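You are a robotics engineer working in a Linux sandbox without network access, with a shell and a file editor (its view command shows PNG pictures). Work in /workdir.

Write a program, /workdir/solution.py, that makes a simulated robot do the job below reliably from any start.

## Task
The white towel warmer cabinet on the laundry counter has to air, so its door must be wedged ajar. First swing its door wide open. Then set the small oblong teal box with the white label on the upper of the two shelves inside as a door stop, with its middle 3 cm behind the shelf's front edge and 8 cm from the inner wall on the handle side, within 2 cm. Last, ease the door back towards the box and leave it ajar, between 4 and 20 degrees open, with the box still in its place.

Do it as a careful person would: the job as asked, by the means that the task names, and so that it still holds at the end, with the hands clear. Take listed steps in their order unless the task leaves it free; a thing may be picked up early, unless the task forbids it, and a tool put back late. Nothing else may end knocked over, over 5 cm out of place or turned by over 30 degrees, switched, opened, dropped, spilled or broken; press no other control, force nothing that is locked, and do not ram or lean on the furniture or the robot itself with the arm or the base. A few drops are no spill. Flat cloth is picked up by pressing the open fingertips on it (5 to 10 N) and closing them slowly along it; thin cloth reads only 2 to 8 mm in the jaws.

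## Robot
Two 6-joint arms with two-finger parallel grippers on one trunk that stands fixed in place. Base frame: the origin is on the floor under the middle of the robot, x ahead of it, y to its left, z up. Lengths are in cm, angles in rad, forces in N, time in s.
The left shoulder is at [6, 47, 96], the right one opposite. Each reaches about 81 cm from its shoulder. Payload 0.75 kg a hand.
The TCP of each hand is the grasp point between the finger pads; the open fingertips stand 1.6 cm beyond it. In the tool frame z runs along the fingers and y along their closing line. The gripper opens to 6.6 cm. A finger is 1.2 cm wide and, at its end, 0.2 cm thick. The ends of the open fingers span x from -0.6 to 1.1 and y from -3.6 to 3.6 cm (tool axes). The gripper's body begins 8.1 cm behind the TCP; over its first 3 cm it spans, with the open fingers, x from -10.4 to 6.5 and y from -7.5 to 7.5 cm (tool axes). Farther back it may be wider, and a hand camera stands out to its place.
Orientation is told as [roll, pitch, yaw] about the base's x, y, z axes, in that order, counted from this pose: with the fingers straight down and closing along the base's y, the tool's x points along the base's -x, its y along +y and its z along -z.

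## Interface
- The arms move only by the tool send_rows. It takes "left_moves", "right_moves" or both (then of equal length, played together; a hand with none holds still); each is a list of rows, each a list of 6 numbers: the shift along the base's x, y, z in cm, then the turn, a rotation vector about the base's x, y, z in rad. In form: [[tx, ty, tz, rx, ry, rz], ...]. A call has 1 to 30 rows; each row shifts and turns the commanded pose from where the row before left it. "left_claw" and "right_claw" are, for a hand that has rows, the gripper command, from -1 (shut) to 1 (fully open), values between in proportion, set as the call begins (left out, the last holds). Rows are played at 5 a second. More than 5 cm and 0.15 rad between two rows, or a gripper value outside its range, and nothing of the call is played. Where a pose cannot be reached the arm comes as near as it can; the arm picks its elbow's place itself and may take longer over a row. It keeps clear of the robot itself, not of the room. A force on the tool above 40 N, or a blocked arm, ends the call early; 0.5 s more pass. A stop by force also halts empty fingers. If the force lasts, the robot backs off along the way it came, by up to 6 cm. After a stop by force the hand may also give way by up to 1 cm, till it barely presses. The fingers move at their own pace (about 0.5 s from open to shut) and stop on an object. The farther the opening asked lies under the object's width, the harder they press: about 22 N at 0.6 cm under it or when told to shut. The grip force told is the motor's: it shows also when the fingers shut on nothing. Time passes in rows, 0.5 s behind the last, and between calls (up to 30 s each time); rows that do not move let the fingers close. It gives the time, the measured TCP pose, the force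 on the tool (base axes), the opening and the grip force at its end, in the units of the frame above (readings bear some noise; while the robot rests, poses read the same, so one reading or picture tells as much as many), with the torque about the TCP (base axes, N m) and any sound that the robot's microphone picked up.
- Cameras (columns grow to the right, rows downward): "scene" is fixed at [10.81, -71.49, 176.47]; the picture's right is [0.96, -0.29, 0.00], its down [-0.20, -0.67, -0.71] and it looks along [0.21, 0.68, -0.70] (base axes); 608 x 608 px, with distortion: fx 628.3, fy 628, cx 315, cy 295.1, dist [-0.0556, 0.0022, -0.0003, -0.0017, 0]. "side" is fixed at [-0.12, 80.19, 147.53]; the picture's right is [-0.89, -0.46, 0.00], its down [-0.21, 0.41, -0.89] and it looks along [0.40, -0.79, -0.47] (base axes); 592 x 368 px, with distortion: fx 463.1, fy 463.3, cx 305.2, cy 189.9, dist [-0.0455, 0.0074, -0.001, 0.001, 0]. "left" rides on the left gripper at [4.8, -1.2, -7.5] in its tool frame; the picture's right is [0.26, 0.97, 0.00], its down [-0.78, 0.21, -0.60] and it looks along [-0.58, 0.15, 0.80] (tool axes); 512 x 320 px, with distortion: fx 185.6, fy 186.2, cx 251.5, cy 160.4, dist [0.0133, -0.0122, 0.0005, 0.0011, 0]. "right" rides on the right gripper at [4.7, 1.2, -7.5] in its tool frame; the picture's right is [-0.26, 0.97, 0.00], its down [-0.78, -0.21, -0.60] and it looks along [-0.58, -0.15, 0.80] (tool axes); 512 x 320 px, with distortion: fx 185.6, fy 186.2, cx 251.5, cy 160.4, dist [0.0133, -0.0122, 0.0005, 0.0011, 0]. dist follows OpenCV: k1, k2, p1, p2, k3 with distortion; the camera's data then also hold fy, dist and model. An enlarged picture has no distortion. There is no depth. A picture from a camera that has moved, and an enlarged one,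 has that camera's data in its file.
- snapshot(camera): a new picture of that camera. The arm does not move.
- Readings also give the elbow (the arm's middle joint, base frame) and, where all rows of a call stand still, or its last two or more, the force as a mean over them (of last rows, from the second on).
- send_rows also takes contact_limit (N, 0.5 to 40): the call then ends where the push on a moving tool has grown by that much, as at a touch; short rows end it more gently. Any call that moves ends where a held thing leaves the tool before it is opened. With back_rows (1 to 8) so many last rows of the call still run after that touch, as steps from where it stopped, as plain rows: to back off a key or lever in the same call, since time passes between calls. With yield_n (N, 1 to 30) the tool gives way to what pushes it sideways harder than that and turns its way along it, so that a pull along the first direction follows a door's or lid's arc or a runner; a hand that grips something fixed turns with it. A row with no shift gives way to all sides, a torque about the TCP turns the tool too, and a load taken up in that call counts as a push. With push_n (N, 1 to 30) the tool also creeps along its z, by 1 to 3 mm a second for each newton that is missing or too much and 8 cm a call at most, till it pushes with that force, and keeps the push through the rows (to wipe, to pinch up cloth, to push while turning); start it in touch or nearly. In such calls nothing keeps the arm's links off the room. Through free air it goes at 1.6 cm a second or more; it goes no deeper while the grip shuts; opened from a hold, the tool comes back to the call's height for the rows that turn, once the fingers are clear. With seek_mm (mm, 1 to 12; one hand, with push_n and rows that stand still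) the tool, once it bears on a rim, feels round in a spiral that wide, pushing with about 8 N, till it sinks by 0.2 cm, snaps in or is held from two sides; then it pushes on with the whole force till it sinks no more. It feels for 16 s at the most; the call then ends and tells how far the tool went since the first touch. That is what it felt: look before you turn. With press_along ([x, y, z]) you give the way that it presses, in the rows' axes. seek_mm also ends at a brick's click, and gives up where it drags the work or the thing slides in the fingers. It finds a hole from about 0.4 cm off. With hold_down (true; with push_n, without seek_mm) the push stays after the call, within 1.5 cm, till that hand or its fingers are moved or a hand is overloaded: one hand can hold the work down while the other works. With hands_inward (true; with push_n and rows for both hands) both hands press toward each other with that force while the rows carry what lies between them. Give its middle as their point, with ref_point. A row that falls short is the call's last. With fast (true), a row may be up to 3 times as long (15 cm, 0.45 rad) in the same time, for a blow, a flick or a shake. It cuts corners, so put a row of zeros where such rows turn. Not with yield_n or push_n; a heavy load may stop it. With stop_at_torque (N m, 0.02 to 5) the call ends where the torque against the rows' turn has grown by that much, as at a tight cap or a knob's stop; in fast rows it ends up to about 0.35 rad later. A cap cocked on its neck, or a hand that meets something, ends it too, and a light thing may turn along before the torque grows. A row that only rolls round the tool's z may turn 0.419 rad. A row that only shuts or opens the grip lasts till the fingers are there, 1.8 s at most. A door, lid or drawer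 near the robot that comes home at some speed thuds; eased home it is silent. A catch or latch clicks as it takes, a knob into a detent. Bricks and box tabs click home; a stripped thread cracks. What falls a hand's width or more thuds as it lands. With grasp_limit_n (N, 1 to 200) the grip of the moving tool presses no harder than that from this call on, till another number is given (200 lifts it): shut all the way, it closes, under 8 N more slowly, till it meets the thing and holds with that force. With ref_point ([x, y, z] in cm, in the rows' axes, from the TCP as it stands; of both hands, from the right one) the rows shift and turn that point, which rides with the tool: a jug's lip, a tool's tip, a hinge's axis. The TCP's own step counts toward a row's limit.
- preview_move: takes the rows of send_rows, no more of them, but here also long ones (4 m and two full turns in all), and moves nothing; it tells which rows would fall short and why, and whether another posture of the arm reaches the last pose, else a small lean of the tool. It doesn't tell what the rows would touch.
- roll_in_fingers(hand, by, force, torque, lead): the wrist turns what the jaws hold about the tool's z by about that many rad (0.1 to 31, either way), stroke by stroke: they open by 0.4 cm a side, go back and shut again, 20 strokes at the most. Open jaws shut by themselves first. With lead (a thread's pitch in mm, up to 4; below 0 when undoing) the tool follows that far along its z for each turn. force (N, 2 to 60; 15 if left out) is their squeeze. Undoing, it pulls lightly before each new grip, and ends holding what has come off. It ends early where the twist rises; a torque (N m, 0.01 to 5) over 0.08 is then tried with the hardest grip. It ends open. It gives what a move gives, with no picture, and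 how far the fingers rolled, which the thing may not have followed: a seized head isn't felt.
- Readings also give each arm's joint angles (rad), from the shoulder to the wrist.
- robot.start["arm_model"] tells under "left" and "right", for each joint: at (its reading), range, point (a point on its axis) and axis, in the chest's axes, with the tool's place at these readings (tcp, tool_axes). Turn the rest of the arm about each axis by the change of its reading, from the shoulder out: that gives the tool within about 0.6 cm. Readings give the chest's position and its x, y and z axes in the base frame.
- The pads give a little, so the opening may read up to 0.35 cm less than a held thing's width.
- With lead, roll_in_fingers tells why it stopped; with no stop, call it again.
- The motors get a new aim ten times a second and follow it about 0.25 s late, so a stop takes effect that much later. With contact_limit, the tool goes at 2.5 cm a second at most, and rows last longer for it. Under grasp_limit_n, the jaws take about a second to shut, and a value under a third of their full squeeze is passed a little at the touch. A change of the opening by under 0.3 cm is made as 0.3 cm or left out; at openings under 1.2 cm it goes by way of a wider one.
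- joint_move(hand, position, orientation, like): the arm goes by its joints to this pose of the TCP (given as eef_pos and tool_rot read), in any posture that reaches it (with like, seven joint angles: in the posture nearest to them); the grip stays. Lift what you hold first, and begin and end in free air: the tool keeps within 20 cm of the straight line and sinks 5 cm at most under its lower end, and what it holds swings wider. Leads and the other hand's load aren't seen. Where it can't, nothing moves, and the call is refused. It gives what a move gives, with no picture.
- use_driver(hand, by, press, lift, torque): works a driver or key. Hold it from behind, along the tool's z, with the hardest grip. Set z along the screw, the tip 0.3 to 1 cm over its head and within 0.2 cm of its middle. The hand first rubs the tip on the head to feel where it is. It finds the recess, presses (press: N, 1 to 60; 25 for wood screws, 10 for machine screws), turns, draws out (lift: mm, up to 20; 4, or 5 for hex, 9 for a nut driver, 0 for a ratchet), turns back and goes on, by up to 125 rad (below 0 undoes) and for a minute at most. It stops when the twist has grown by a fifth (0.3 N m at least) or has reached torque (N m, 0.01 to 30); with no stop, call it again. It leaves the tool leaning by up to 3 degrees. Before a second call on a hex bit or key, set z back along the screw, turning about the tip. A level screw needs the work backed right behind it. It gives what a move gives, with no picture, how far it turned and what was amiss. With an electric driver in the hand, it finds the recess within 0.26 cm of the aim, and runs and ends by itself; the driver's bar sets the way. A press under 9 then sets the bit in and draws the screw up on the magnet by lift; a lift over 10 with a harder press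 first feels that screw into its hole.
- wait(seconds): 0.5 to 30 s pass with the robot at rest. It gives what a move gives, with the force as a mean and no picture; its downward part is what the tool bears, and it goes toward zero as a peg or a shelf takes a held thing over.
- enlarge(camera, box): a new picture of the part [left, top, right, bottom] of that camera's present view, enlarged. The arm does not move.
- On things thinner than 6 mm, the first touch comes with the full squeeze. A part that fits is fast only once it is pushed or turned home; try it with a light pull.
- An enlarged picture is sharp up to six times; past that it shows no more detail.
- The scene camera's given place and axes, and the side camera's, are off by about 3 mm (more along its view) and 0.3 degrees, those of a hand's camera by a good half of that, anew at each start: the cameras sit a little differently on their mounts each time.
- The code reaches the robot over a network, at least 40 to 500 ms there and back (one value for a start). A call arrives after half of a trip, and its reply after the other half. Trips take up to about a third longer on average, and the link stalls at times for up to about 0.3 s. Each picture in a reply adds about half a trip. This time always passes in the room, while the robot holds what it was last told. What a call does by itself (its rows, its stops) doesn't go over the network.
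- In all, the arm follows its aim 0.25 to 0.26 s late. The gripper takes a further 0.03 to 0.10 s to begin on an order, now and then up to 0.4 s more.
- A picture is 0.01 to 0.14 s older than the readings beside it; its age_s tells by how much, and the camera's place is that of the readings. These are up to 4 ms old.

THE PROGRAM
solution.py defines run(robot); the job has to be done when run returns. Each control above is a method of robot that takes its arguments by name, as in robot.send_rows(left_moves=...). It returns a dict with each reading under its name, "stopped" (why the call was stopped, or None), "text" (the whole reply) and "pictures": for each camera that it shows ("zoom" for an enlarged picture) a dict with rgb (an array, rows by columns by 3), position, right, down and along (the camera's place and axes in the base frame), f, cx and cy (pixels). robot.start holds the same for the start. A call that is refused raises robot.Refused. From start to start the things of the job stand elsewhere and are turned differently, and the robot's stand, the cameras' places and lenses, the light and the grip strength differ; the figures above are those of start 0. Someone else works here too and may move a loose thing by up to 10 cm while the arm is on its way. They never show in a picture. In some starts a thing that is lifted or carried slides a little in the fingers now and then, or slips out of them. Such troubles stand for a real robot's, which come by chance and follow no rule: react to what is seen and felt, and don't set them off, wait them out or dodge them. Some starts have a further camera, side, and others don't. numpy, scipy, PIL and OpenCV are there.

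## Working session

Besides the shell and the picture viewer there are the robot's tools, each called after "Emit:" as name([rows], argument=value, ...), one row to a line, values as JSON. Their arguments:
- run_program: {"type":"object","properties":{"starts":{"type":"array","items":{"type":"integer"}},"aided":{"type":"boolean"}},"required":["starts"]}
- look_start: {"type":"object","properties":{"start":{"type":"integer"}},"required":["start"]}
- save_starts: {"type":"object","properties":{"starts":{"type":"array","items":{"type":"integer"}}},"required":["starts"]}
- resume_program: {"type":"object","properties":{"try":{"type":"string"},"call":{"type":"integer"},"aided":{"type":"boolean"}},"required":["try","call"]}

Start 0 reads:
time_s: 0.0
left_eef_pos: [27.94, 21.8, 116.41]
left_tool_rot: [0.009, 0.007, 0.0]
left_wrist_force: [0.5, 0.4, -0.7]
left_wrist_torque: [0.0, 0.02, 0.03]
left_grip_width: 6.59
left_gripper_force: 0.1
left_joint angles: [0.855, -0.017, 0.0, 1.237, 0.0, 1.932, 0.853]
left_elbow: [9.61, 42.89, 126.07]
right_eef_pos: [30.03, -46.95, 115.87]
right_tool_rot: [0.002, 0.006, -0.002]
right_wrist_force: [-0.4, -0.3, -1.2]
right_wrist_torque: [-0.04, -0.04, -0.04]
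right_grip_width: 6.59
right_gripper_force: 0.1
right_joint angles: [0.0, -0.337, 0.0, 1.583, 0.002, 1.901, 0.002]
right_elbow: [1.7, -47.01, 126.32]
chest position: [0.02, 0.01, 95.99]
chest axes: [[1.0, 0.0, 0.0], [0.0, 1.0, 0.0], [0.0, 0.0, 1.0]]
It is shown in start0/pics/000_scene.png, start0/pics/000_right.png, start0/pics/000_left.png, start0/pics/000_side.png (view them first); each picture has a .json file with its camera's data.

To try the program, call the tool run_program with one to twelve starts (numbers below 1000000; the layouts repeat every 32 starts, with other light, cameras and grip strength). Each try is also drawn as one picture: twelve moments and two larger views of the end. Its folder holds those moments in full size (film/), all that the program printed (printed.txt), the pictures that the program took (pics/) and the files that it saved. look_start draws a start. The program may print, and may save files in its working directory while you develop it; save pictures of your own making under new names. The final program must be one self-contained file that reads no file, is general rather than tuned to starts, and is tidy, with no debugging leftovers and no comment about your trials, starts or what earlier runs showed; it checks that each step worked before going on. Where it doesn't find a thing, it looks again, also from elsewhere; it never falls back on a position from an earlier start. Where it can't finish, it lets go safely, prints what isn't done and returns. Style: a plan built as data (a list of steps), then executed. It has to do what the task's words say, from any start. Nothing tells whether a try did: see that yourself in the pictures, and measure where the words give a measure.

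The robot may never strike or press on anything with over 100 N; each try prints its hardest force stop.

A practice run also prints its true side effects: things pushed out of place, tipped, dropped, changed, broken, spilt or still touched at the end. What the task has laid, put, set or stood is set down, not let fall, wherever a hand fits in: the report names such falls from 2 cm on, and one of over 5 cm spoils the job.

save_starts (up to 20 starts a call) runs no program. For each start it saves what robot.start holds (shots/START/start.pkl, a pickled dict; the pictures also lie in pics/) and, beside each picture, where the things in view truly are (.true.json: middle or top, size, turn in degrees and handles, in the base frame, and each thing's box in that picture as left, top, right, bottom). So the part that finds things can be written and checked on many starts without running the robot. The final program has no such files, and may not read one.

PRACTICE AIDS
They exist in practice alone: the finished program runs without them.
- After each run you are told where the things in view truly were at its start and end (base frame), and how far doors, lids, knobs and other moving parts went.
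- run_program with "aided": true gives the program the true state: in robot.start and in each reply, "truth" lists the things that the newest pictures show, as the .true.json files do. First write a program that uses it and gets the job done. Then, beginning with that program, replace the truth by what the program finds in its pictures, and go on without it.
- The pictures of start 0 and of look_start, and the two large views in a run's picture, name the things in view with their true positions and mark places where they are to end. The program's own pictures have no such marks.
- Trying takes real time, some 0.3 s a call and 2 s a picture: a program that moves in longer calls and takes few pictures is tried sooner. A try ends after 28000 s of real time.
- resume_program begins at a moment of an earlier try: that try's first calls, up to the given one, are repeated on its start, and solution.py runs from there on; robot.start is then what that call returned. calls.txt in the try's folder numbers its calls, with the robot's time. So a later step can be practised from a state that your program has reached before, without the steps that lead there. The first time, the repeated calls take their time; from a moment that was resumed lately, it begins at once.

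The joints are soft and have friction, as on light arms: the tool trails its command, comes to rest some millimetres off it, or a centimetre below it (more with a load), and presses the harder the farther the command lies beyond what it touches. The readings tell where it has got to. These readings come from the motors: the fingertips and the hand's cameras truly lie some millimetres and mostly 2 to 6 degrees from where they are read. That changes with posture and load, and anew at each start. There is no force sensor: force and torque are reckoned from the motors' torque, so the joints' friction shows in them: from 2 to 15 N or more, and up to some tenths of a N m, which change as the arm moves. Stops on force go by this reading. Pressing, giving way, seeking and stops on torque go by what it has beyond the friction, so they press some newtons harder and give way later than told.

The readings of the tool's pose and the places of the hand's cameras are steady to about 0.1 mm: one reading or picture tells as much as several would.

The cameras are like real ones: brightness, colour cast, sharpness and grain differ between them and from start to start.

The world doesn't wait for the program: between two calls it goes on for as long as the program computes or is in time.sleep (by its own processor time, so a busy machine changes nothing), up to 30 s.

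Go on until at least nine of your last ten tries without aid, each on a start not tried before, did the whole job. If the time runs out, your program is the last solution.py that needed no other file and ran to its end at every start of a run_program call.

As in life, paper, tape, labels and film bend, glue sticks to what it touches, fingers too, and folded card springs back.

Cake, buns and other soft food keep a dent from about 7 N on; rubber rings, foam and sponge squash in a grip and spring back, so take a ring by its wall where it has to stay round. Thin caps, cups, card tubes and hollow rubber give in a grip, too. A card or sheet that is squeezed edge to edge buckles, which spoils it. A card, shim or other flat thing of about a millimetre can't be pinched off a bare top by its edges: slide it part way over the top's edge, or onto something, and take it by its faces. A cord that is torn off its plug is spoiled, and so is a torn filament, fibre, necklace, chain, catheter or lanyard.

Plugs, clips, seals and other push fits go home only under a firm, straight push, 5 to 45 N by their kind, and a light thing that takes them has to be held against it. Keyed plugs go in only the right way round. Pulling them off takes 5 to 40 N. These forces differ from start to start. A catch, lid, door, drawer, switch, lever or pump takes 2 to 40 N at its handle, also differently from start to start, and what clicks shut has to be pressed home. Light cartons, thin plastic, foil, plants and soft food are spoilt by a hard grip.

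```bash
cd /workdir && ls -laR . | head -50 && for f in start0/pics/*.json; do echo $f; cat $f; echo; done; nproc; free -g; python3 -c "import cv2, scipy, numpy, sys; print(cv2.__version__, scipy.__version__, numpy.__version__, sys.version)"
```

```text
.:
total 16
drwxr-xr-x  4 agent agent 4096 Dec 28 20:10 .
drwxr-xr-x 22 root  root  4096 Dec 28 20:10 ..
drwxr-xr-x  2 agent agent 4096 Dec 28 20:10 pics
drwxr-xr-x  3 agent agent 4096 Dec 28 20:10 start0

./pics:
total 8
drwxr-xr-x 2 agent agent 4096 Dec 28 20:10 .
drwxr-xr-x 4 agent agent 4096 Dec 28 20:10 ..

./start0:
total 12
drwxr-xr-x 3 agent agent 4096 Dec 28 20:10 .
drwxr-xr-x 4 agent agent 4096 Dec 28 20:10 ..
drwxr-xr-x 2 agent agent 4096 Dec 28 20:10 pics

./start0/pics:
total 1188
drwxr-xr-x 2 agent agent   4096 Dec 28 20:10 .
drwxr-xr-x 3 agent agent   4096 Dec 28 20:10 ..
-rw-r--r-- 1 agent agent    273 Jan  1  1970 000_left.json
-rw-r--r-- 1 agent agent 244548 Jan  1  1970 000_left.png
-rw-r--r-- 1 agent agent    276 Jan  1  1970 000_right.json
-rw-r--r-- 1 agent agent 189814 Jan  1  1970 000_right.png
-rw-r--r-- 1 agent agent    276 Jan  1  1970 000_scene.json
-rw-r--r-- 1 agent agent 440351 Jan  1  1970 000_scene.png
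-rw-r--r-- 1 agent agent    273 Jan  1  1970 000_side.json
-rw-r--r-- 1 agent agent 307737 Jan  1  1970 000_side.png
start0/pics/000_left.json
{"position": [23.3, 20.42, 123.99], "right": [-0.2558, 0.9667, 0.0088], "down": [0.7789, 0.2007, 0.5942], "along": [0.5726, 0.1588, -0.8043], "f": 185.6, "cx": 251.5, "cy": 160.4, "fy": 186.2, "dist": [0.0133, -0.0122, 0.0005, 0.0011, 0], "model": "radial", "age_s": 0.086}
start0/pics/000_right.json
{"position": [25.37, -45.66, 123.38], "right": [0.2576, 0.9663, 0.0003], "down": [0.7775, -0.2074, 0.5937], "along": [0.5737, -0.1527, -0.8047], "f": 185.6, "cx": 251.5, "cy": 160.4, "fy": 186.2, "dist": [0.0133, -0.0122, 0.0005, 0.0011, 0], "model": "radial", "age_s": 0.079}
start0/pics/000_scene.json
{"position": [10.81, -71.49, 176.47], "right": [0.957, -0.2902, 0.0], "down": [-0.2032, -0.6701, -0.7139], "along": [0.2072, 0.6831, -0.7003], "f": 628.3, "cx": 315.0, "cy": 295.1, "fy": 628.0, "dist": [-0.0556, 0.0022, -0.0003, -0.0017, 0], "model": "radial", "age_s": 0.093}
start0/pics/000_side.json
{"position": [-0.12, 80.19, 147.53], "right": [-0.8898, -0.4564, 0.0], "down": [-0.2125, 0.4143, -0.885], "along": [0.4039, -0.7875, -0.4656], "f": 463.1, "cx": 305.2, "cy": 189.9, "fy": 463.3, "dist": [-0.0455, 0.0074, -0.001, 0.001, 0], "model": "radial", "age_s": 0.108}
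2
               total        used        free      shared  buff/cache   available
Mem:               3           0           3           0           0           3
Swap:              0           0           0
4.12.0 1.16.1 2.3.5 3.13.15 (main, Aug  5 2026, 12:25:43) [GCC 15.3.0]
```

View /workdir/start0/pics/000_scene.png

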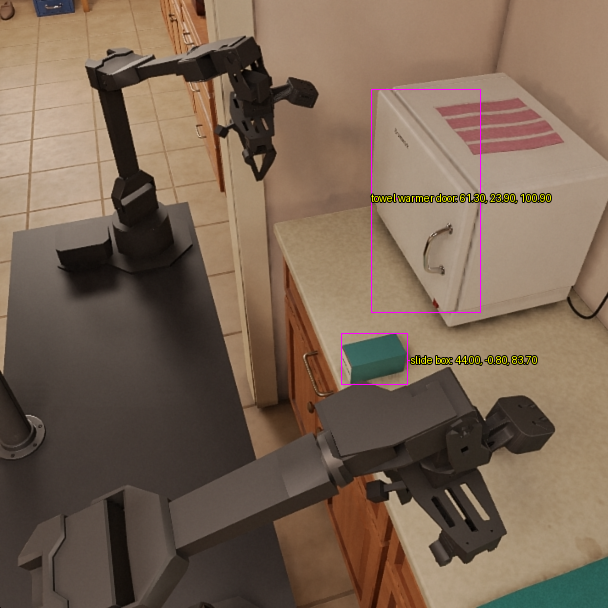

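View /workdir/start0/pics/000_side.png

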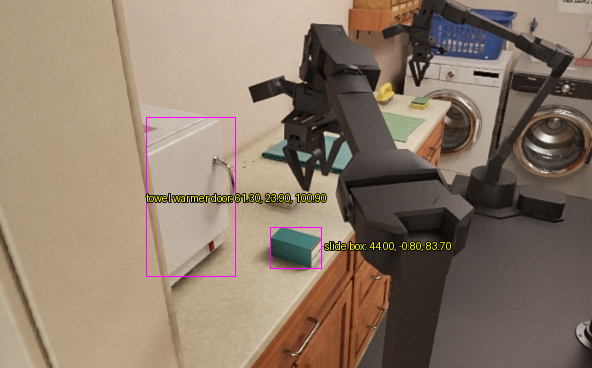

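View /workdir/start0/pics/000_left.png

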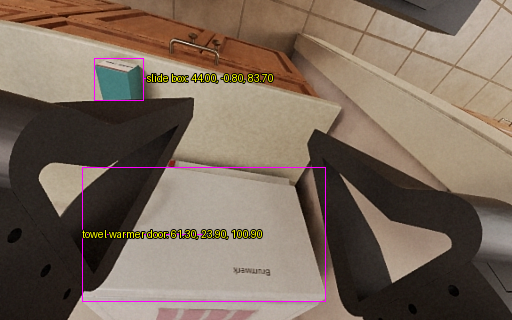

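View /workdir/start0/pics/000_right.png

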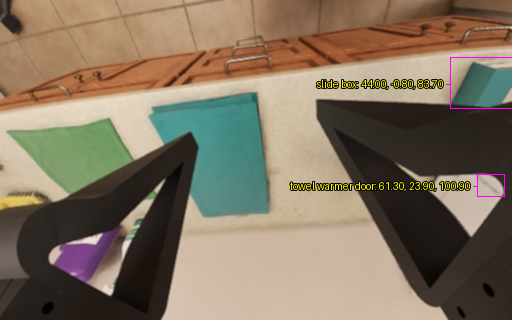

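Emit:
save_starts(starts=[0,1,2,3,4,5,6,7,8,9,10,11,12,13,14,15,16,17,18,19])

```text
shots/0: start.pkl, pics/000_scene.true.json, pics/000_right.true.json, pics/000_left.true.json, pics/000_side.true.json
shots/1: start.pkl, pics/000_scene.true.json, pics/000_right.true.json, pics/000_left.true.json, pics/000_side.true.json
shots/2: start.pkl, pics/000_scene.true.json, pics/000_right.true.json, pics/000_left.true.json, pics/000_side.true.json
shots/3: start.pkl, pics/000_scene.true.json, pics/000_right.true.json, pics/000_left.true.json, pics/000_side.true.json
shots/4: start.pkl, pics/000_scene.true.json, pics/000_right.true.json, pics/000_left.true.json, pics/000_side.true.json
shots/5: start.pkl, pics/000_scene.true.json, pics/000_right.true.json, pics/000_left.true.json, pics/000_side.true.json
shots/6: start.pkl, pics/000_scene.true.json, pics/000_right.true.json, pics/000_left.true.json, pics/000_side.true.json
shots/7: start.pkl, pics/000_scene.true.json, pics/000_right.true.json, pics/000_left.true.json, pics/000_side.true.json
shots/8: start.pkl, pics/000_scene.true.json, pics/000_right.true.json, pics/000_left.true.json, pics/000_side.true.json
shots/9: start.pkl, pics/000_scene.true.json, pics/000_right.true.json, pics/000_left.true.json, pics/000_side.true.json
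shots/10: start.pkl, pics/000_scene.true.json, pics/000_right.true.json, pics/000_left.true.json, pics/000_side.true.json
shots/11: start.pkl, pics/000_scene.true.json, pics/000_right.true.json, pics/000_left.true.json, pics/000_side.true.json
shots/12: start.pkl, pics/000_scene.true.json, pics/000_right.true.json, pics/000_left.true.json, pics/000_side.true.json
shots/13: start.pkl, pics/000_scene.true.json, pics/000_right.true.json, pics/000_left.true.json, pics/000_side.true.json
shots/14: start.pkl, pics/000_scene.true.json, pics/000_right.true.json, pics/000_left.true.json, pics/000_side.true.json
shots/15: start.pkl, pics/000_scene.true.json, pics/000_right.true.json, pics/000_left.true.json, pics/000_side.true.json
shots/16: start.pkl, pics/000_scene.true.json, pics/000_right.true.json, pics/000_left.true.json, pics/000_side.true.json
shots/17: start.pkl, pics/000_scene.true.json, pics/000_right.true.json, pics/000_left.true.json, pics/000_side.true.json
shots/18: start.pkl, pics/000_scene.true.json, pics/000_right.true.json, pics/000_left.true.json, pics/000_side.true.json
shots/19: start.pkl, pics/000_scene.true.json, pics/000_right.true.json, pics/000_left.true.json, pics/000_side.true.json
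```

```bash
cd /workdir && ls -R shots/0; for f in shots/0/pics/*.true.json; do echo $f; cat $f; echo; done; python3 -c "
import pickle,numpy as np
s=pickle.load(open('shots/0/start.pkl','rb'))
for k,v in s.items():
    if k=='pictures':
        for c,p in v.items():
            print(c,{kk:(vv if kk!='rgb' else vv.shape) for kk,vv in p.items()})
    else: print(k,repr(v))
"
```

```text
shots/0:
pics
start.pkl

shots/0/pics:
000_left.json
000_left.png
000_left.true.json
000_right.json
000_right.png
000_right.true.json
000_scene.json
000_scene.png
000_scene.true.json
000_side.json
000_side.png
000_side.true.json
shots/0/pics/000_left.true.json
{"time_s": 0.0, "things": [{"name": "towel warmer door", "centre": [61.3, 23.9, 100.9], "handles": [[55.9, 6.5, 101.0]], "moves": "turns", "axis": [0.0, 0.0, -1.0], "pivot": [59.9, 44.8, 98.0], "now": 0.0, "shut_open": [0.0, 110.0], "box": [82, 167, 325, 301]}, {"name": "slide box", "centre": [44.0, -0.8, 83.7], "size": [5.6, 11.0, 5.5], "yaw": -90.0, "tilt": 0, "foot_top_z": [81.0, 86.5], "box": [94, 58, 143, 100]}]}
shots/0/pics/000_right.true.json
{"time_s": 0.0, "things": [{"name": "towel warmer door", "centre": [61.3, 23.9, 100.9], "handles": [[55.9, 6.5, 101.0]], "moves": "turns", "axis": [0.0, 0.0, -1.0], "pivot": [59.9, 44.8, 98.0], "now": 0.0, "shut_open": [0.0, 110.0], "box": [477, 174, 504, 196]}, {"name": "slide box", "centre": [44.0, -0.8, 83.7], "size": [5.6, 11.0, 5.5], "yaw": -90.0, "tilt": 0, "foot_top_z": [81.0, 86.5], "box": [450, 57, 525, 108]}]}
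shots/0/pics/000_scene.true.json
{"time_s": 0.0, "things": [{"name": "towel warmer door", "centre": [61.3, 23.9, 100.9], "handles": [[55.9, 6.5, 101.0]], "moves": "turns", "axis": [0.0, 0.0, -1.0], "pivot": [59.9, 44.8, 98.0], "now": 0.0, "shut_open": [0.0, 110.0], "box": [371, 89, 480, 312]}, {"name": "slide box", "centre": [44.0, -0.8, 83.7], "size": [5.6, 11.0, 5.5], "yaw": -90.0, "tilt": 0, "foot_top_z": [81.0, 86.5], "box": [341, 333, 407, 384]}]}
shots/0/pics/000_side.true.json
{"time_s": 0.0, "things": [{"name": "towel warmer door", "centre": [61.3, 23.9, 100.9], "handles": [[55.9, 6.5, 101.0]], "moves": "turns", "axis": [0.0, 0.0, -1.0], "pivot": [59.9, 44.8, 98.0], "now": 0.0, "shut_open": [0.0, 110.0], "box": [146, 117, 235, 276]}, {"name": "slide box", "centre": [44.0, -0.8, 83.7], "size": [5.6, 11.0, 5.5], "yaw": -90.0, "tilt": 0, "foot_top_z": [81.0, 86.5], "box": [270, 227, 321, 268]}]}
stopped None
text 'time_s: 0.0\nleft_eef_pos: [27.94, 21.8, 116.41]\nleft_tool_rot: [0.009, 0.007, 0.0]\nleft_wrist_force: [0.5, 0.4, -0.7]\nleft_wrist_torque: [0.0, 0.02, 0.03]\nleft_grip_width: 6.59\nleft_gripper_force: 0.1\nleft_joint angles: [0.855, -0.017, 0.0, 1.237, 0.0, 1.932, 0.853]\nleft_elbow: [9.61, 42.89, 126.07]\nright_eef_pos: [30.03, -46.95, 115.87]\nright_tool_rot: [0.002, 0.006, -0.002]\nright_wrist_force: [-0.4, -0.3, -1.2]\nright_wrist_torque: [-0.04, -0.04, -0.04]\nright_grip_width: 6.59\nright_gripper_force: 0.1\nright_joint angles: [0.0, -0.337, 0.0, 1.583, 0.002, 1.901, 0.002]\nright_elbow: [1.7, -47.01, 126.32]\nchest position: [0.02, 0.01, 95.99]\nchest axes: [[1.0, 0.0, 0.0], [0.0, 1.0, 0.0], [0.0, 0.0, 1.0]]'
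time_s 0.0
left_eef_pos [27.94, 21.8, 116.41]
left_tool_rot [0.009, 0.007, 0.0]
left_wrist_force [0.5, 0.4, -0.7]
left_wrist_torque [0.0, 0.02, 0.03]
left_grip_width 6.59
left_gripper_force 0.1
left_joint angles [0.855, -0.017, 0.0, 1.237, 0.0, 1.932, 0.853]
left_elbow [9.61, 42.89, 126.07]
right_eef_pos [30.03, -46.95, 115.87]
right_tool_rot [0.002, 0.006, -0.002]
right_wrist_force [-0.4, -0.3, -1.2]
right_wrist_torque [-0.04, -0.04, -0.04]
right_grip_width 6.59
right_gripper_force 0.1
right_joint angles [0.0, -0.337, 0.0, 1.583, 0.002, 1.901, 0.002]
right_elbow [1.7, -47.01, 126.32]
chest position [0.02, 0.01, 95.99]
chest axes [[1.0, 0.0, 0.0], [0.0, 1.0, 0.0], [0.0, 0.0, 1.0]]
scene {'position': array([ 10.81, -71.49, 176.47]), 'right': array([ 0.957 , -0.2902,  0.    ]), 'down': array([-0.2032, -0.6701, -0.7139]), 'along': array([ 0.2072,  0.6831, -0.7003]), 'f': 628.3, 'cx': 315.0, 'cy': 295.1, 'fy': 628.0, 'dist': array([-0.0556,  0.0022, -0.0003, -0.0017,  0.    ]), 'model': 'radial', 'age_s': 0.093, 'rgb': (608, 608, 3)}
right {'position': array([ 25.37, -45.66, 123.38]), 'right': array([2.576e-01, 9.663e-01, 3.000e-04]), 'down': array([ 0.7775, -0.2074,  0.5937]), 'along': array([ 0.5737, -0.1527, -0.8047]), 'f': 185.6, 'cx': 251.5, 'cy': 160.4, 'fy': 186.2, 'dist': array([ 0.0133, -0.0122,  0.0005,  0.0011,  0.    ]), 'model': 'radial', 'age_s': 0.079, 'rgb': (320, 512, 3)}
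left {'position': array([ 23.3 ,  20.42, 123.99]), 'right': array([-0.2558,  0.9667,  0.0088]), 'down': array([0.7789, 0.2007, 0.5942]), 'along': array([ 0.5726,  0.1588, -0.8043]), 'f': 185.6, 'cx': 251.5, 'cy': 160.4, 'fy': 186.2, 'dist': array([ 0.0133, -0.0122,  0.0005,  0.0011,  0.    ]), 'model': 'radial', 'age_s': 0.086, 'rgb': (320, 512, 3)}
side {'position': array([-1.2000e-01,  8.0190e+01,  1.4753e+02]), 'right': array([-0.8898, -0.4564,  0.    ]), 'down': array([-0.2125,  0.4143, -0.885 ]), 'along': array([ 0.4039, -0.7875, -0.4656]), 'f': 463.1, 'cx': 305.2, 'cy': 189.9, 'fy': 463.3, 'dist': array([-0.0455,  0.0074, -0.001 ,  0.001 ,  0.    ]), 'model': 'radial', 'age_s': 0.108, 'rgb': (368, 592, 3)}
arm_model {'left': {'at': [0.85434, -0.01693, 0.0, 1.23709, 0.00017, 1.93225, 0.85312], 'range': [[-3.05433, 3.05433], [-1.81514, 1.22173], [0.0, 0.0], [0.03491, 3.10669], [-3.05433, 3.05433], [-1.8326, 2.19911], [-3.05433, 3.05433]], 'point': [[6.0, 47.0, -4.8], [6.0, 47.0, 0.0], [6.0, 47.0, 0.0], [9.58, 42.89, 30.1], [21.91, 28.73, 36.97], [28.08, 21.64, 40.4], [28.0, 21.73, 29.93]], 'axis': [[0.0, 0.0, -1.0], [0.7542, 0.6567, 0.0], [0.0, 0.0, 0.0], [0.7542, 0.6567, 0.0], [-0.6167, 0.7083, -0.3435], [0.7542, 0.6566, -0.0002], [0.0073, -0.008, 0.9999]], 'slides': [False, False, False, False, False, False, False], 'tcp': [27.94, 21.8, 20.43], 'tool_axes': [[-1.0, 0.0006, 0.0065], [0.0007, 1.0, 0.008], [-0.0065, 0.008, -0.9999]]}, 'right': {'at': [0.00035, -0.33667, 0.0, 1.58301, 0.00157, 1.90066, 0.00227], 'range': [[-3.05433, 3.05433], [-1.81514, 1.22173], [0.0, 0.0], [0.03491, 3.10669], [-3.05433, 3.05433], [-1.8326, 2.19911], [-3.05433, 3.05433]], 'point': [[6.0, -47.0, -4.81], [6.0, -47.0, 0.0], [6.0, -47.0, 0.0], [1.71, -47.0, 30.28], [20.67, -47.0, 36.66],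 [30.15, -46.99, 39.84], [30.09, -46.98, 29.37]], 'axis': [[0.0, 0.0, 1.0], [-0.0003, 1.0, 0.0], [0.0, 0.0, 0.0], [-0.0003, 1.0, 0.0], [0.9479, 0.0003, 0.3187], [-0.0008, 1.0, 0.0014], [-0.0055, 0.0014, -1.0]], 'slides': [False, False, False, False, False, False, False], 'tcp': [30.05, -46.96, 19.87], 'tool_axes': [[-1.0, 0.0022, 0.0047], [0.0023, 1.0, 0.0014], [-0.0047, 0.0014, -1.0]]}}
```

Emit:
save_starts(starts=[20,21,22,23,24,25,26,27,28,29,30,31])

```text
shots/20: start.pkl, pics/000_scene.true.json, pics/000_right.true.json, pics/000_left.true.json, pics/000_side.true.json
shots/21: start.pkl, pics/000_scene.true.json, pics/000_right.true.json, pics/000_left.true.json, pics/000_side.true.json
shots/22: start.pkl, pics/000_scene.true.json, pics/000_right.true.json, pics/000_left.true.json, pics/000_side.true.json
shots/23: start.pkl, pics/000_scene.true.json, pics/000_right.true.json, pics/000_left.true.json, pics/000_side.true.json
shots/24: start.pkl, pics/000_scene.true.json, pics/000_right.true.json, pics/000_left.true.json, pics/000_side.true.json
shots/25: start.pkl, pics/000_scene.true.json, pics/000_right.true.json, pics/000_left.true.json, pics/000_side.true.json
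shots/26: start.pkl, pics/000_scene.true.json, pics/000_right.true.json, pics/000_left.true.json, pics/000_side.true.json
shots/27: start.pkl, pics/000_scene.true.json, pics/000_right.true.json, pics/000_left.true.json, pics/000_side.true.json
shots/28: start.pkl, pics/000_scene.true.json, pics/000_right.true.json, pics/000_left.true.json, pics/000_side.true.json
shots/29: start.pkl, pics/000_scene.true.json, pics/000_right.true.json, pics/000_left.true.json, pics/000_side.true.json
shots/30: start.pkl, pics/000_scene.true.json, pics/000_right.true.json, pics/000_left.true.json, pics/000_side.true.json
shots/31: start.pkl, pics/000_scene.true.json, pics/000_right.true.json, pics/000_left.true.json, pics/000_side.true.json
```

```bash
cd /workdir && cat > summ.py <<'E'
import pickle,json,glob,numpy as np,os,sys
ids=sorted(int(x) for x in os.listdir('shots'))
for i in ids:
    s=pickle.load(open(f'shots/{i}/start.pkl','rb'))
    T={}
    for f in glob.glob(f'shots/{i}/pics/*.true.json'):
        for t in json.load(open(f))['things']: T[t['name']]=t
    d=T.get('towel warmer door');b=T.get('slide box')
    p=np.array(d['pivot']);h=np.array(d['handles'][0]);c=np.array(d['centre'])
    print(i,list(s['pictures']),'L',s['left_eef_pos'],'R',s['right_eef_pos'],s['chest position'], s['pictures']['scene']['position'])
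    print('   door',d['centre'],'h',d['handles'],'piv',d['pivot'],d['axis'],d['now'],d['shut_open'],'R=%.1f'%np.linalg.norm((h-p)[:2]),'ang %.1f'%np.degrees(np.arctan2(*(c-p)[1::-1])))
    if b: print('   box',b['centre'],b['size'],b['yaw'],b['foot_top_z'], [k for k in T if k not in('towel warmer door','slide box')])
E
python3 summ.py
```

```text
0 ['scene', 'right', 'left', 'side'] L [27.94, 21.8, 116.41] R [30.03, -46.95, 115.87] [0.02, 0.01, 95.99] [ 10.81 -71.49 176.47]
   door [61.3, 23.9, 100.9] h [[55.9, 6.5, 101.0]] piv [59.9, 44.8, 98.0] [0.0, 0.0, -1.0] 0.0 [0.0, 110.0] R=38.5 ang -86.2
   box [44.0, -0.8, 83.7] [5.6, 11.0, 5.5] -90.0 [81.0, 86.5] []
1 ['scene', 'right', 'left', 'side'] L [30.07, 47.04, 116.16] R [28.69, -20.76, 116.46] [0.02, 0.0, 96.01] [  4.07 -87.73 176.32]
   door [66.3, -6.1, 100.9] h [[60.9, -23.5, 101.0]] piv [64.9, 14.8, 98.0] [0.0, 0.0, -1.0] 0.0 [0.0, 110.0] R=38.5 ang -86.2
   box [48.3, -30.3, 83.7] [5.6, 11.0, 5.5] -90.0 [81.0, 86.5] []
2 ['scene', 'right', 'left', 'side'] L [28.63, 55.18, 116.06] R [26.97, -22.97, 116.5] [-0.01, -0.01, 96.01] [-45.18 -61.01 227.26]
   door [61.3, -1.1, 100.9] h [[55.9, -18.5, 101.0]] piv [59.9, 19.8, 98.0] [0.0, 0.0, -1.0] 0.0 [0.0, 110.0] R=38.5 ang -86.2
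   box [44.2, -27.8, 83.7] [5.6, 11.0, 5.5] -90.0 [81.0, 86.5] []
3 ['scene', 'right', 'left', 'side'] L [28.6, 55.19, 115.97] R [27.13, -22.75, 116.47] [-0.0, -0.0, 96.01] [-20.29 -50.66 196.33]
   door [61.3, -1.1, 100.9] h [[55.9, -18.5, 101.0]] piv [59.9, 19.8, 98.0] [0.0, 0.0, -1.0] 0.0 [0.0, 110.0] R=38.5 ang -86.2
   box [45.5, -28.1, 83.7] [5.6, 11.0, 5.5] -90.0 [81.0, 86.5] []
4 ['scene', 'right', 'left', 'side'] L [28.62, 55.14, 116.05] R [29.52, -19.48, 116.4] [-0.01, 0.0, 96.01] [ -6.88 -60.69 197.1 ]
   door [61.3, -1.1, 100.9] h [[55.9, -18.5, 101.0]] piv [59.9, 19.8, 98.0] [0.0, 0.0, -1.0] 0.0 [0.0, 110.0] R=38.5 ang -86.2
   box [43.6, -26.9, 83.7] [5.6, 11.0, 5.5] -90.0 [81.0, 86.5] ['towel warmer switch']
5 ['scene', 'right', 'left', 'side'] L [27.85, 21.98, 116.4] R [30.08, -47.02, 115.87] [0.01, -0.02, 96.0] [  -7.37 -103.67  185.66]
   door [61.3, 23.9, 100.9] h [[55.9, 6.5, 101.0]] piv [59.9, 44.8, 98.0] [0.0, 0.0, -1.0] 0.0 [0.0, 110.0] R=38.5 ang -86.2
   box [45.7, -3.4, 83.7] [5.6, 11.0, 5.5] -90.0 [81.0, 86.5] []
6 ['scene', 'right', 'left', 'side'] L [28.6, 55.21, 115.9] R [29.39, -19.72, 116.41] [0.01, 0.01, 96.0] [ 14.14 -54.25 161.85]
   door [61.3, -1.1, 100.9] h [[55.9, -18.5, 101.0]] piv [59.9, 19.8, 98.0] [0.0, 0.0, -1.0] 0.0 [0.0, 110.0] R=38.5 ang -86.2
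   box [44.1, -26.3, 83.7] [5.6, 11.0, 5.5] -90.0 [81.0, 86.5] []
7 ['scene', 'right', 'left', 'side'] L [28.07, 21.68, 116.39] R [30.04, -46.97, 115.83] [0.0, -0.0, 96.0] [ -5.44  32.32 189.54]
   door [61.3, 23.9, 100.9] h [[55.9, 6.5, 101.0]] piv [59.9, 44.8, 98.0] [0.0, 0.0, -1.0] 0.0 [0.0, 110.0] R=38.5 ang -86.2
   box [44.8, -2.2, 83.7] [5.6, 11.0, 5.5] -90.0 [81.0, 86.5] []
8 ['scene', 'right', 'left', 'side'] L [29.95, 19.0, 116.36] R [30.01, -47.03, 115.82] [-0.02, -0.01, 95.99] [ 14.48  69.29 171.8 ]
   door [66.3, 23.9, 100.9] h [[60.9, 6.5, 101.0]] piv [64.9, 44.8, 98.0] [0.0, 0.0, -1.0] 0.0 [0.0, 110.0] R=38.5 ang -86.2
   box [49.1, -2.7, 83.7] [5.6, 11.0, 5.5] -90.0 [81.0, 86.5] []
9 ['scene', 'right', 'left', 'side'] L [28.63, 20.94, 116.4] R [30.02, -46.97, 115.9] [-0.0, -0.01, 95.99] [  5.59   0.63 202.5 ]
   door [61.3, 23.9, 100.9] h [[55.9, 6.5, 101.0]] piv [59.9, 44.8, 98.0] [0.0, 0.0, -1.0] 0.0 [0.0, 110.0] R=38.5 ang -86.2
   box [45.7, -2.8, 83.7] [5.6, 11.0, 5.5] -90.0 [81.0, 86.5] []
10 ['scene', 'right', 'left', 'side'] L [28.62, 55.14, 119.14] R [27.25, -22.64, 119.54] [0.02, -0.0, 95.99] [ 12.84 -54.5  163.78]
   door [61.3, -1.1, 100.9] h [[55.9, -18.5, 101.0]] piv [59.9, 19.8, 98.0] [0.0, 0.0, -1.0] 0.0 [0.0, 110.0] R=38.5 ang -86.2
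   box [45.9, -28.7, 83.7] [5.6, 11.0, 5.5] -90.0 [81.0, 86.5] []
11 ['scene', 'right', 'left', 'side'] L [28.6, 55.21, 115.9] R [29.28, -19.94, 116.4] [0.0, 0.0, 95.99] [ -15.32 -104.09  209.3 ]
   door [61.3, -1.1, 100.9] h [[55.9, -18.5, 101.0]] piv [59.9, 19.8, 98.0] [0.0, 0.0, -1.0] 0.0 [0.0, 110.0] R=38.5 ang -86.2
   box [43.7, -25.9, 83.7] [5.6, 11.0, 5.5] -90.0 [81.0, 86.5] []
12 ['scene', 'right', 'left', 'side'] L [28.63, 55.16, 116.09] R [28.44, -21.13, 116.38] [-0.02, 0.01, 96.0] [ 29.12   5.46 196.85]
   door [61.3, -1.1, 100.9] h [[55.9, -18.5, 101.0]] piv [59.9, 19.8, 98.0] [0.0, 0.0, -1.0] 0.0 [0.0, 110.0] R=38.5 ang -86.2
   box [46.1, -25.2, 83.7] [5.6, 11.0, 5.5] -90.0 [81.0, 86.5] []
13 ['scene', 'right', 'left', 'side'] L [28.61, 55.19, 116.11] R [28.37, -21.29, 116.4] [0.0, -0.01, 95.97] [  -2.88 -122.76  196.02]
   door [61.3, -1.1, 100.9] h [[55.9, -18.5, 101.0]] piv [59.9, 19.8, 98.0] [0.0, 0.0, -1.0] 0.0 [0.0, 110.0] R=38.5 ang -86.2
   box [43.4, -28.6, 83.7] [5.6, 11.0, 5.5] -90.0 [81.0, 86.5] []
14 ['scene', 'right', 'left', 'side'] L [28.59, 55.19, 116.18] R [28.85, -20.62, 116.4] [0.01, 0.0, 96.01] [ 10.89 -57.73 158.38]
   door [61.3, -1.1, 100.9] h [[55.9, -18.5, 101.0]] piv [59.9, 19.8, 98.0] [0.0, 0.0, -1.0] 0.0 [0.0, 110.0] R=38.5 ang -86.2
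   box [44.2, -28.6, 83.7] [5.6, 11.0, 5.5] -90.0 [81.0, 86.5] []
15 ['scene', 'right', 'left', 'side'] L [28.62, 55.2, 116.17] R [27.92, -21.81, 116.43] [0.02, -0.01, 96.0] [ -9.97 -78.25 177.84]
   door [61.3, -1.1, 100.9] h [[55.9, -18.5, 101.0]] piv [59.9, 19.8, 98.0] [0.0, 0.0, -1.0] 0.0 [0.0, 110.0] R=38.5 ang -86.2
   box [44.4, -27.8, 83.7] [5.6, 11.0, 5.5] -90.0 [81.0, 86.5] []
16 ['scene', 'right', 'left', 'side'] L [28.62, 55.18, 116.15] R [27.17, -22.74, 116.42] [-0.0, -0.01, 95.99] [-48.88 -45.42 168.93]
   door [61.3, -1.1, 100.9] h [[55.9, -18.5, 101.0]] piv [59.9, 19.8, 98.0] [0.0, 0.0, -1.0] 0.0 [0.0, 110.0] R=38.5 ang -86.2
   box [44.0, -27.3, 83.7] [5.6, 11.0, 5.5] -90.0 [81.0, 86.5] []
17 ['scene', 'right', 'left', 'side'] L [30.04, 47.01, 116.14] R [29.55, -29.71, 116.48] [0.01, -0.0, 95.99] [  4.41 -80.68 187.07]
   door [66.3, -6.1, 100.9] h [[60.9, -23.5, 101.0]] piv [64.9, 14.8, 98.0] [0.0, 0.0, -1.0] 0.0 [0.0, 110.0] R=38.5 ang -86.2
   box [48.1, -31.7, 83.7] [5.6, 11.0, 5.5] -90.0 [81.0, 86.5] []
18 ['scene', 'right', 'left', 'side'] L [28.61, 55.18, 116.14] R [27.52, -22.34, 116.48] [0.01, 0.0, 95.98] [ 10.86 -45.08 171.83]
   door [61.3, -1.1, 100.9] h [[55.9, -18.5, 101.0]] piv [59.9, 19.8, 98.0] [0.0, 0.0, -1.0] 0.0 [0.0, 110.0] R=38.5 ang -86.2
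   box [44.4, -28.4, 83.7] [5.6, 11.0, 5.5] -90.0 [81.0, 86.5] []
19 ['scene', 'right', 'left', 'side'] L [28.57, 55.22, 115.86] R [28.75, -20.77, 116.34] [-0.0, 0.01, 96.0] [ -24.29 -105.03  204.54]
   door [61.3, -1.1, 100.9] h [[55.9, -18.5, 101.0]] piv [59.9, 19.8, 98.0] [0.0, 0.0, -1.0] 0.0 [0.0, 110.0] R=38.5 ang -86.2
   box [44.2, -27.8, 83.7] [5.6, 11.0, 5.5] -90.0 [81.0, 86.5] []
20 ['scene', 'right', 'left', 'side'] L [28.64, 55.19, 116.04] R [29.69, -19.3, 116.33] [0.01, -0.0, 95.99] [ 17.54  19.74 194.88]
   door [61.3, -1.1, 100.9] h [[55.9, -18.5, 101.0]] piv [59.9, 19.8, 98.0] [0.0, 0.0, -1.0] 0.0 [0.0, 110.0] R=38.5 ang -86.2
   box [44.8, -26.6, 83.7] [5.6, 11.0, 5.5] -90.0 [81.0, 86.5] ['towel warmer switch']
21 ['scene', 'right', 'left', 'side'] L [30.04, 47.0, 116.23] R [26.79, -23.16, 116.45] [0.0, -0.01, 96.02] [ 37.31 -71.45 154.74]
   door [66.3, -6.1, 100.9] h [[60.9, -23.5, 101.0]] piv [64.9, 14.8, 98.0] [0.0, 0.0, -1.0] 0.0 [0.0, 110.0] R=38.5 ang -86.2
   box [49.4, -31.5, 83.7] [5.6, 11.0, 5.5] -90.0 [81.0, 86.5] []
22 ['scene', 'right', 'left', 'side'] L [27.72, 22.04, 119.3] R [30.05, -46.97, 115.8] [-0.01, 0.01, 96.01] [ 11.67 -72.22 176.37]
   door [61.3, 23.9, 100.9] h [[55.9, 6.5, 101.0]] piv [59.9, 44.8, 98.0] [0.0, 0.0, -1.0] 0.0 [0.0, 110.0] R=38.5 ang -86.2
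   box [45.7, -2.8, 83.7] [5.6, 11.0, 5.5] -90.0 [81.0, 86.5] []
23 ['scene', 'right', 'left', 'side'] L [28.57, 55.19, 116.06] R [27.03, -22.92, 116.43] [0.0, -0.01, 95.99] [ 21.46  20.05 197.03]
   door [61.3, -1.1, 100.9] h [[55.9, -18.5, 101.0]] piv [59.9, 19.8, 98.0] [0.0, 0.0, -1.0] 0.0 [0.0, 110.0] R=38.5 ang -86.2
   box [44.1, -28.7, 83.7] [5.6, 11.0, 5.5] -90.0 [81.0, 86.5] []
24 ['scene', 'right', 'left', 'side'] L [28.67, 55.15, 116.05] R [27.54, -22.31, 116.46] [0.01, -0.01, 96.01] [ 10.92 -44.77 170.23]
   door [61.3, -1.1, 100.9] h [[55.9, -18.5, 101.0]] piv [59.9, 19.8, 98.0] [0.0, 0.0, -1.0] 0.0 [0.0, 110.0] R=38.5 ang -86.2
   box [46.2, -27.0, 83.7] [5.6, 11.0, 5.5] -90.0 [81.0, 86.5] []
25 ['scene', 'right', 'left', 'side'] L [28.6, 55.18, 116.34] R [28.72, -20.84, 116.44] [0.0, -0.01, 95.98] [ 10.46 -43.53 172.78]
   door [61.3, -1.1, 100.9] h [[55.9, -18.5, 101.0]] piv [59.9, 19.8, 98.0] [0.0, 0.0, -1.0] 0.0 [0.0, 110.0] R=38.5 ang -86.2
   box [45.0, -28.3, 83.7] [5.6, 11.0, 5.5] -90.0 [81.0, 86.5] []
26 ['scene', 'right', 'left', 'side'] L [28.61, 55.22, 116.07] R [29.89, -19.07, 116.41] [0.01, 0.01, 95.99] [-21.15 -28.59 152.42]
   door [61.3, -1.1, 100.9] h [[55.9, -18.5, 101.0]] piv [59.9, 19.8, 98.0] [0.0, 0.0, -1.0] 0.0 [0.0, 110.0] R=38.5 ang -86.2
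   box [43.2, -25.0, 83.7] [5.6, 11.0, 5.5] -90.0 [81.0, 86.5] ['towel warmer switch']
27 ['scene', 'right', 'left', 'side'] L [28.62, 55.13, 116.06] R [31.27, -27.88, 116.42] [0.0, 0.02, 95.99] [ 21.59  24.48 195.06]
   door [61.3, -1.1, 100.9] h [[55.9, -18.5, 101.0]] piv [59.9, 19.8, 98.0] [0.0, 0.0, -1.0] 0.0 [0.0, 110.0] R=38.5 ang -86.2
   box [46.7, -26.1, 83.7] [5.6, 11.0, 5.5] -90.0 [81.0, 86.5] []
28 ['scene', 'right', 'left', 'side'] L [28.62, 55.16, 116.15] R [29.56, -19.6, 116.42] [0.01, 0.0, 95.99] [ -76.29 -123.12  223.72]
   door [61.3, -1.1, 100.9] h [[55.9, -18.5, 101.0]] piv [59.9, 19.8, 98.0] [0.0, 0.0, -1.0] 0.0 [0.0, 110.0] R=38.5 ang -86.2
   box [46.6, -26.8, 83.7] [5.6, 11.0, 5.5] -90.0 [81.0, 86.5] []
29 ['scene', 'right', 'left', 'side'] L [24.61, 78.03, 116.05] R [30.05, -47.02, 115.87] [0.01, 0.0, 96.01] [-25.36  59.61 180.71]
   door [61.3, 23.9, 100.9] h [[55.9, 6.5, 101.0]] piv [59.9, 44.8, 98.0] [0.0, 0.0, -1.0] 0.0 [0.0, 110.0] R=38.5 ang -86.2
   box [43.6, -0.5, 83.7] [5.6, 11.0, 5.5] -90.0 [81.0, 86.5] []
30 ['scene', 'right', 'left', 'side'] L [28.62, 55.18, 116.04] R [27.84, -21.92, 116.47] [0.02, 0.01, 96.0] [-15.56 -50.29 201.27]
   door [61.3, -1.1, 100.9] h [[55.9, -18.5, 101.0]] piv [59.9, 19.8, 98.0] [0.0, 0.0, -1.0] 0.0 [0.0, 110.0] R=38.5 ang -86.2
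   box [43.5, -29.0, 83.7] [5.6, 11.0, 5.5] -90.0 [81.0, 86.5] []
31 ['scene', 'right', 'left', 'side'] L [28.09, 21.61, 116.42] R [30.05, -47.04, 115.83] [-0.01, -0.01, 96.02] [ 17.7  -23.69 204.68]
   door [61.3, 23.9, 100.9] h [[55.9, 6.5, 101.0]] piv [59.9, 44.8, 98.0] [0.0, 0.0, -1.0] 0.0 [0.0, 110.0] R=38.5 ang -86.2
   box [43.2, -2.6, 83.7] [5.6, 11.0, 5.5] -90.0 [81.0, 86.5] []
```

```bash
cd /workdir && cat > mont.py <<'E'
import cv2,numpy as np,sys
def mont(files,out,cols=4,w=480,labels=None):
    ims=[]
    for k,f in enumerate(files):
        im=cv2.imread(f) if isinstance(f,str) else f
        s=w/im.shape[1]; im=cv2.resize(im,None,fx=s,fy=s,interpolation=cv2.INTER_AREA if s<1 else cv2.INTER_CUBIC)
        lab=labels[k] if labels else (f if isinstance(f,str) else str(k))
        cv2.putText(im,str(lab)[-40:],(3,14),0,0.45,(0,255,255),1)
        ims.append(im)
    rows=[]
    for r in range(0,len(ims),cols):
        rr=ims[r:r+cols];H=max(i.shape[0] for i in rr)
        row=np.zeros((H,w*cols,3),np.uint8)
        for k,i in enumerate(rr): row[:i.shape[0],k*w:k*w+i.shape[1]]=i[:,:w]
        rows.append(row)
    cv2.imwrite(out,np.vstack(rows))
if __name__=='__main__':
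    mont(sys.argv[4:],sys.argv[1],int(sys.argv[2]),int(sys.argv[3]))
E
mkdir -p v; python3 mont.py v/a.png 4 480 $(for i in $(seq 0 15); do echo shots/$i/pics/000_scene.png; done); python3 mont.py v/b.png 4 480 $(for i in $(seq 16 31); do echo shots/$i/pics/000_scene.png; done); cat shots/4/pics/*true.json
```

```text
{"time_s": 0.0, "things": [{"name": "towel warmer door", "centre": [61.3, -1.1, 100.9], "handles": [[55.9, -18.5, 101.0]], "moves": "turns", "axis": [0.0, 0.0, -1.0], "pivot": [59.9, 19.8, 98.0], "now": 0.0, "shut_open": [0.0, 110.0]}, {"name": "slide box", "centre": [43.6, -26.9, 83.7], "size": [5.6, 11.0, 5.5], "yaw": -90.0, "tilt": 0, "foot_top_z": [81.0, 86.5]}, {"name": "towel warmer switch", "centre": [61.4, -16.0, 84.4], "handles": [[61.1, -15.5, 84.4]], "moves": "turns", "axis": [0.0, 0.0, -1.0], "pivot": [61.5, -16.0, 84.4], "now": -7.0, "shut_open": [-7.0, 7.0]}]}{"time_s": 0.0, "things": [{"name": "towel warmer door", "centre": [61.3, -1.1, 100.9], "handles": [[55.9, -18.5, 101.0]], "moves": "turns", "axis": [0.0, 0.0, -1.0], "pivot": [59.9, 19.8, 98.0], "now": 0.0, "shut_open": [0.0, 110.0], "box": [286, 164, 461, 301]}, {"name": "slide box", "centre": [43.6, -26.9, 83.7], "size": [5.6, 11.0, 5.5], "yaw": -90.0, "tilt": 0, "foot_top_z": [81.0, 86.5], "box": [228, 87, 267, 144]}, {"name": "towel warmer switch", "centre": [61.4, -16.0, 84.4], "handles": [[61.1, -15.5, 84.4]], "moves": "turns", "axis": [0.0, 0.0, -1.0], "pivot": [61.5, -16.0, 84.4], "now": -7.0, "shut_open": [-7.0, 7.0], "box": [304, 161, 310, 169]}]}{"time_s": 0.0, "things": [{"name": "towel warmer door", "centre": [61.3, -1.1, 100.9], "handles": [[55.9, -18.5, 101.0]], "moves": "turns", "axis": [0.0, 0.0, -1.0], "pivot": [59.9, 19.8, 98.0], "now": 0.0, "shut_open": [0.0, 110.0],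 "box": [331, 107, 528, 363]}, {"name": "slide box", "centre": [43.6, -26.9, 83.7], "size": [5.6, 11.0, 5.5], "yaw": -90.0, "tilt": 0, "foot_top_z": [81.0, 86.5], "box": [396, 413, 473, 490]}, {"name": "towel warmer switch", "centre": [61.4, -16.0, 84.4], "handles": [[61.1, -15.5, 84.4]], "moves": "turns", "axis": [0.0, 0.0, -1.0], "pivot": [61.5, -16.0, 84.4], "now": -7.0, "shut_open": [-7.0, 7.0], "box": [460, 343, 469, 354]}]}{"time_s": 0.0, "things": [{"name": "towel warmer door", "centre": [61.3, -1.1, 100.9], "handles": [[55.9, -18.5, 101.0]], "moves": "turns", "axis": [0.0, 0.0, -1.0], "pivot": [59.9, 19.8, 98.0], "now": 0.0, "shut_open": [0.0, 110.0], "box": [319, 123, 466, 244]}, {"name": "slide box", "centre": [43.6, -26.9, 83.7], "size": [5.6, 11.0, 5.5], "yaw": -90.0, "tilt": 0, "foot_top_z": [81.0, 86.5], "box": [429, 261, 473, 306]}, {"name": "towel warmer switch", "centre": [61.4, -16.0, 84.4], "handles": [[61.1, -15.5, 84.4]], "moves": "turns", "axis": [0.0, 0.0, -1.0], "pivot": [61.5, -16.0, 84.4], "now": -7.0, "shut_open": [-7.0, 7.0], "box": [432, 244, 438, 253]}]}
```

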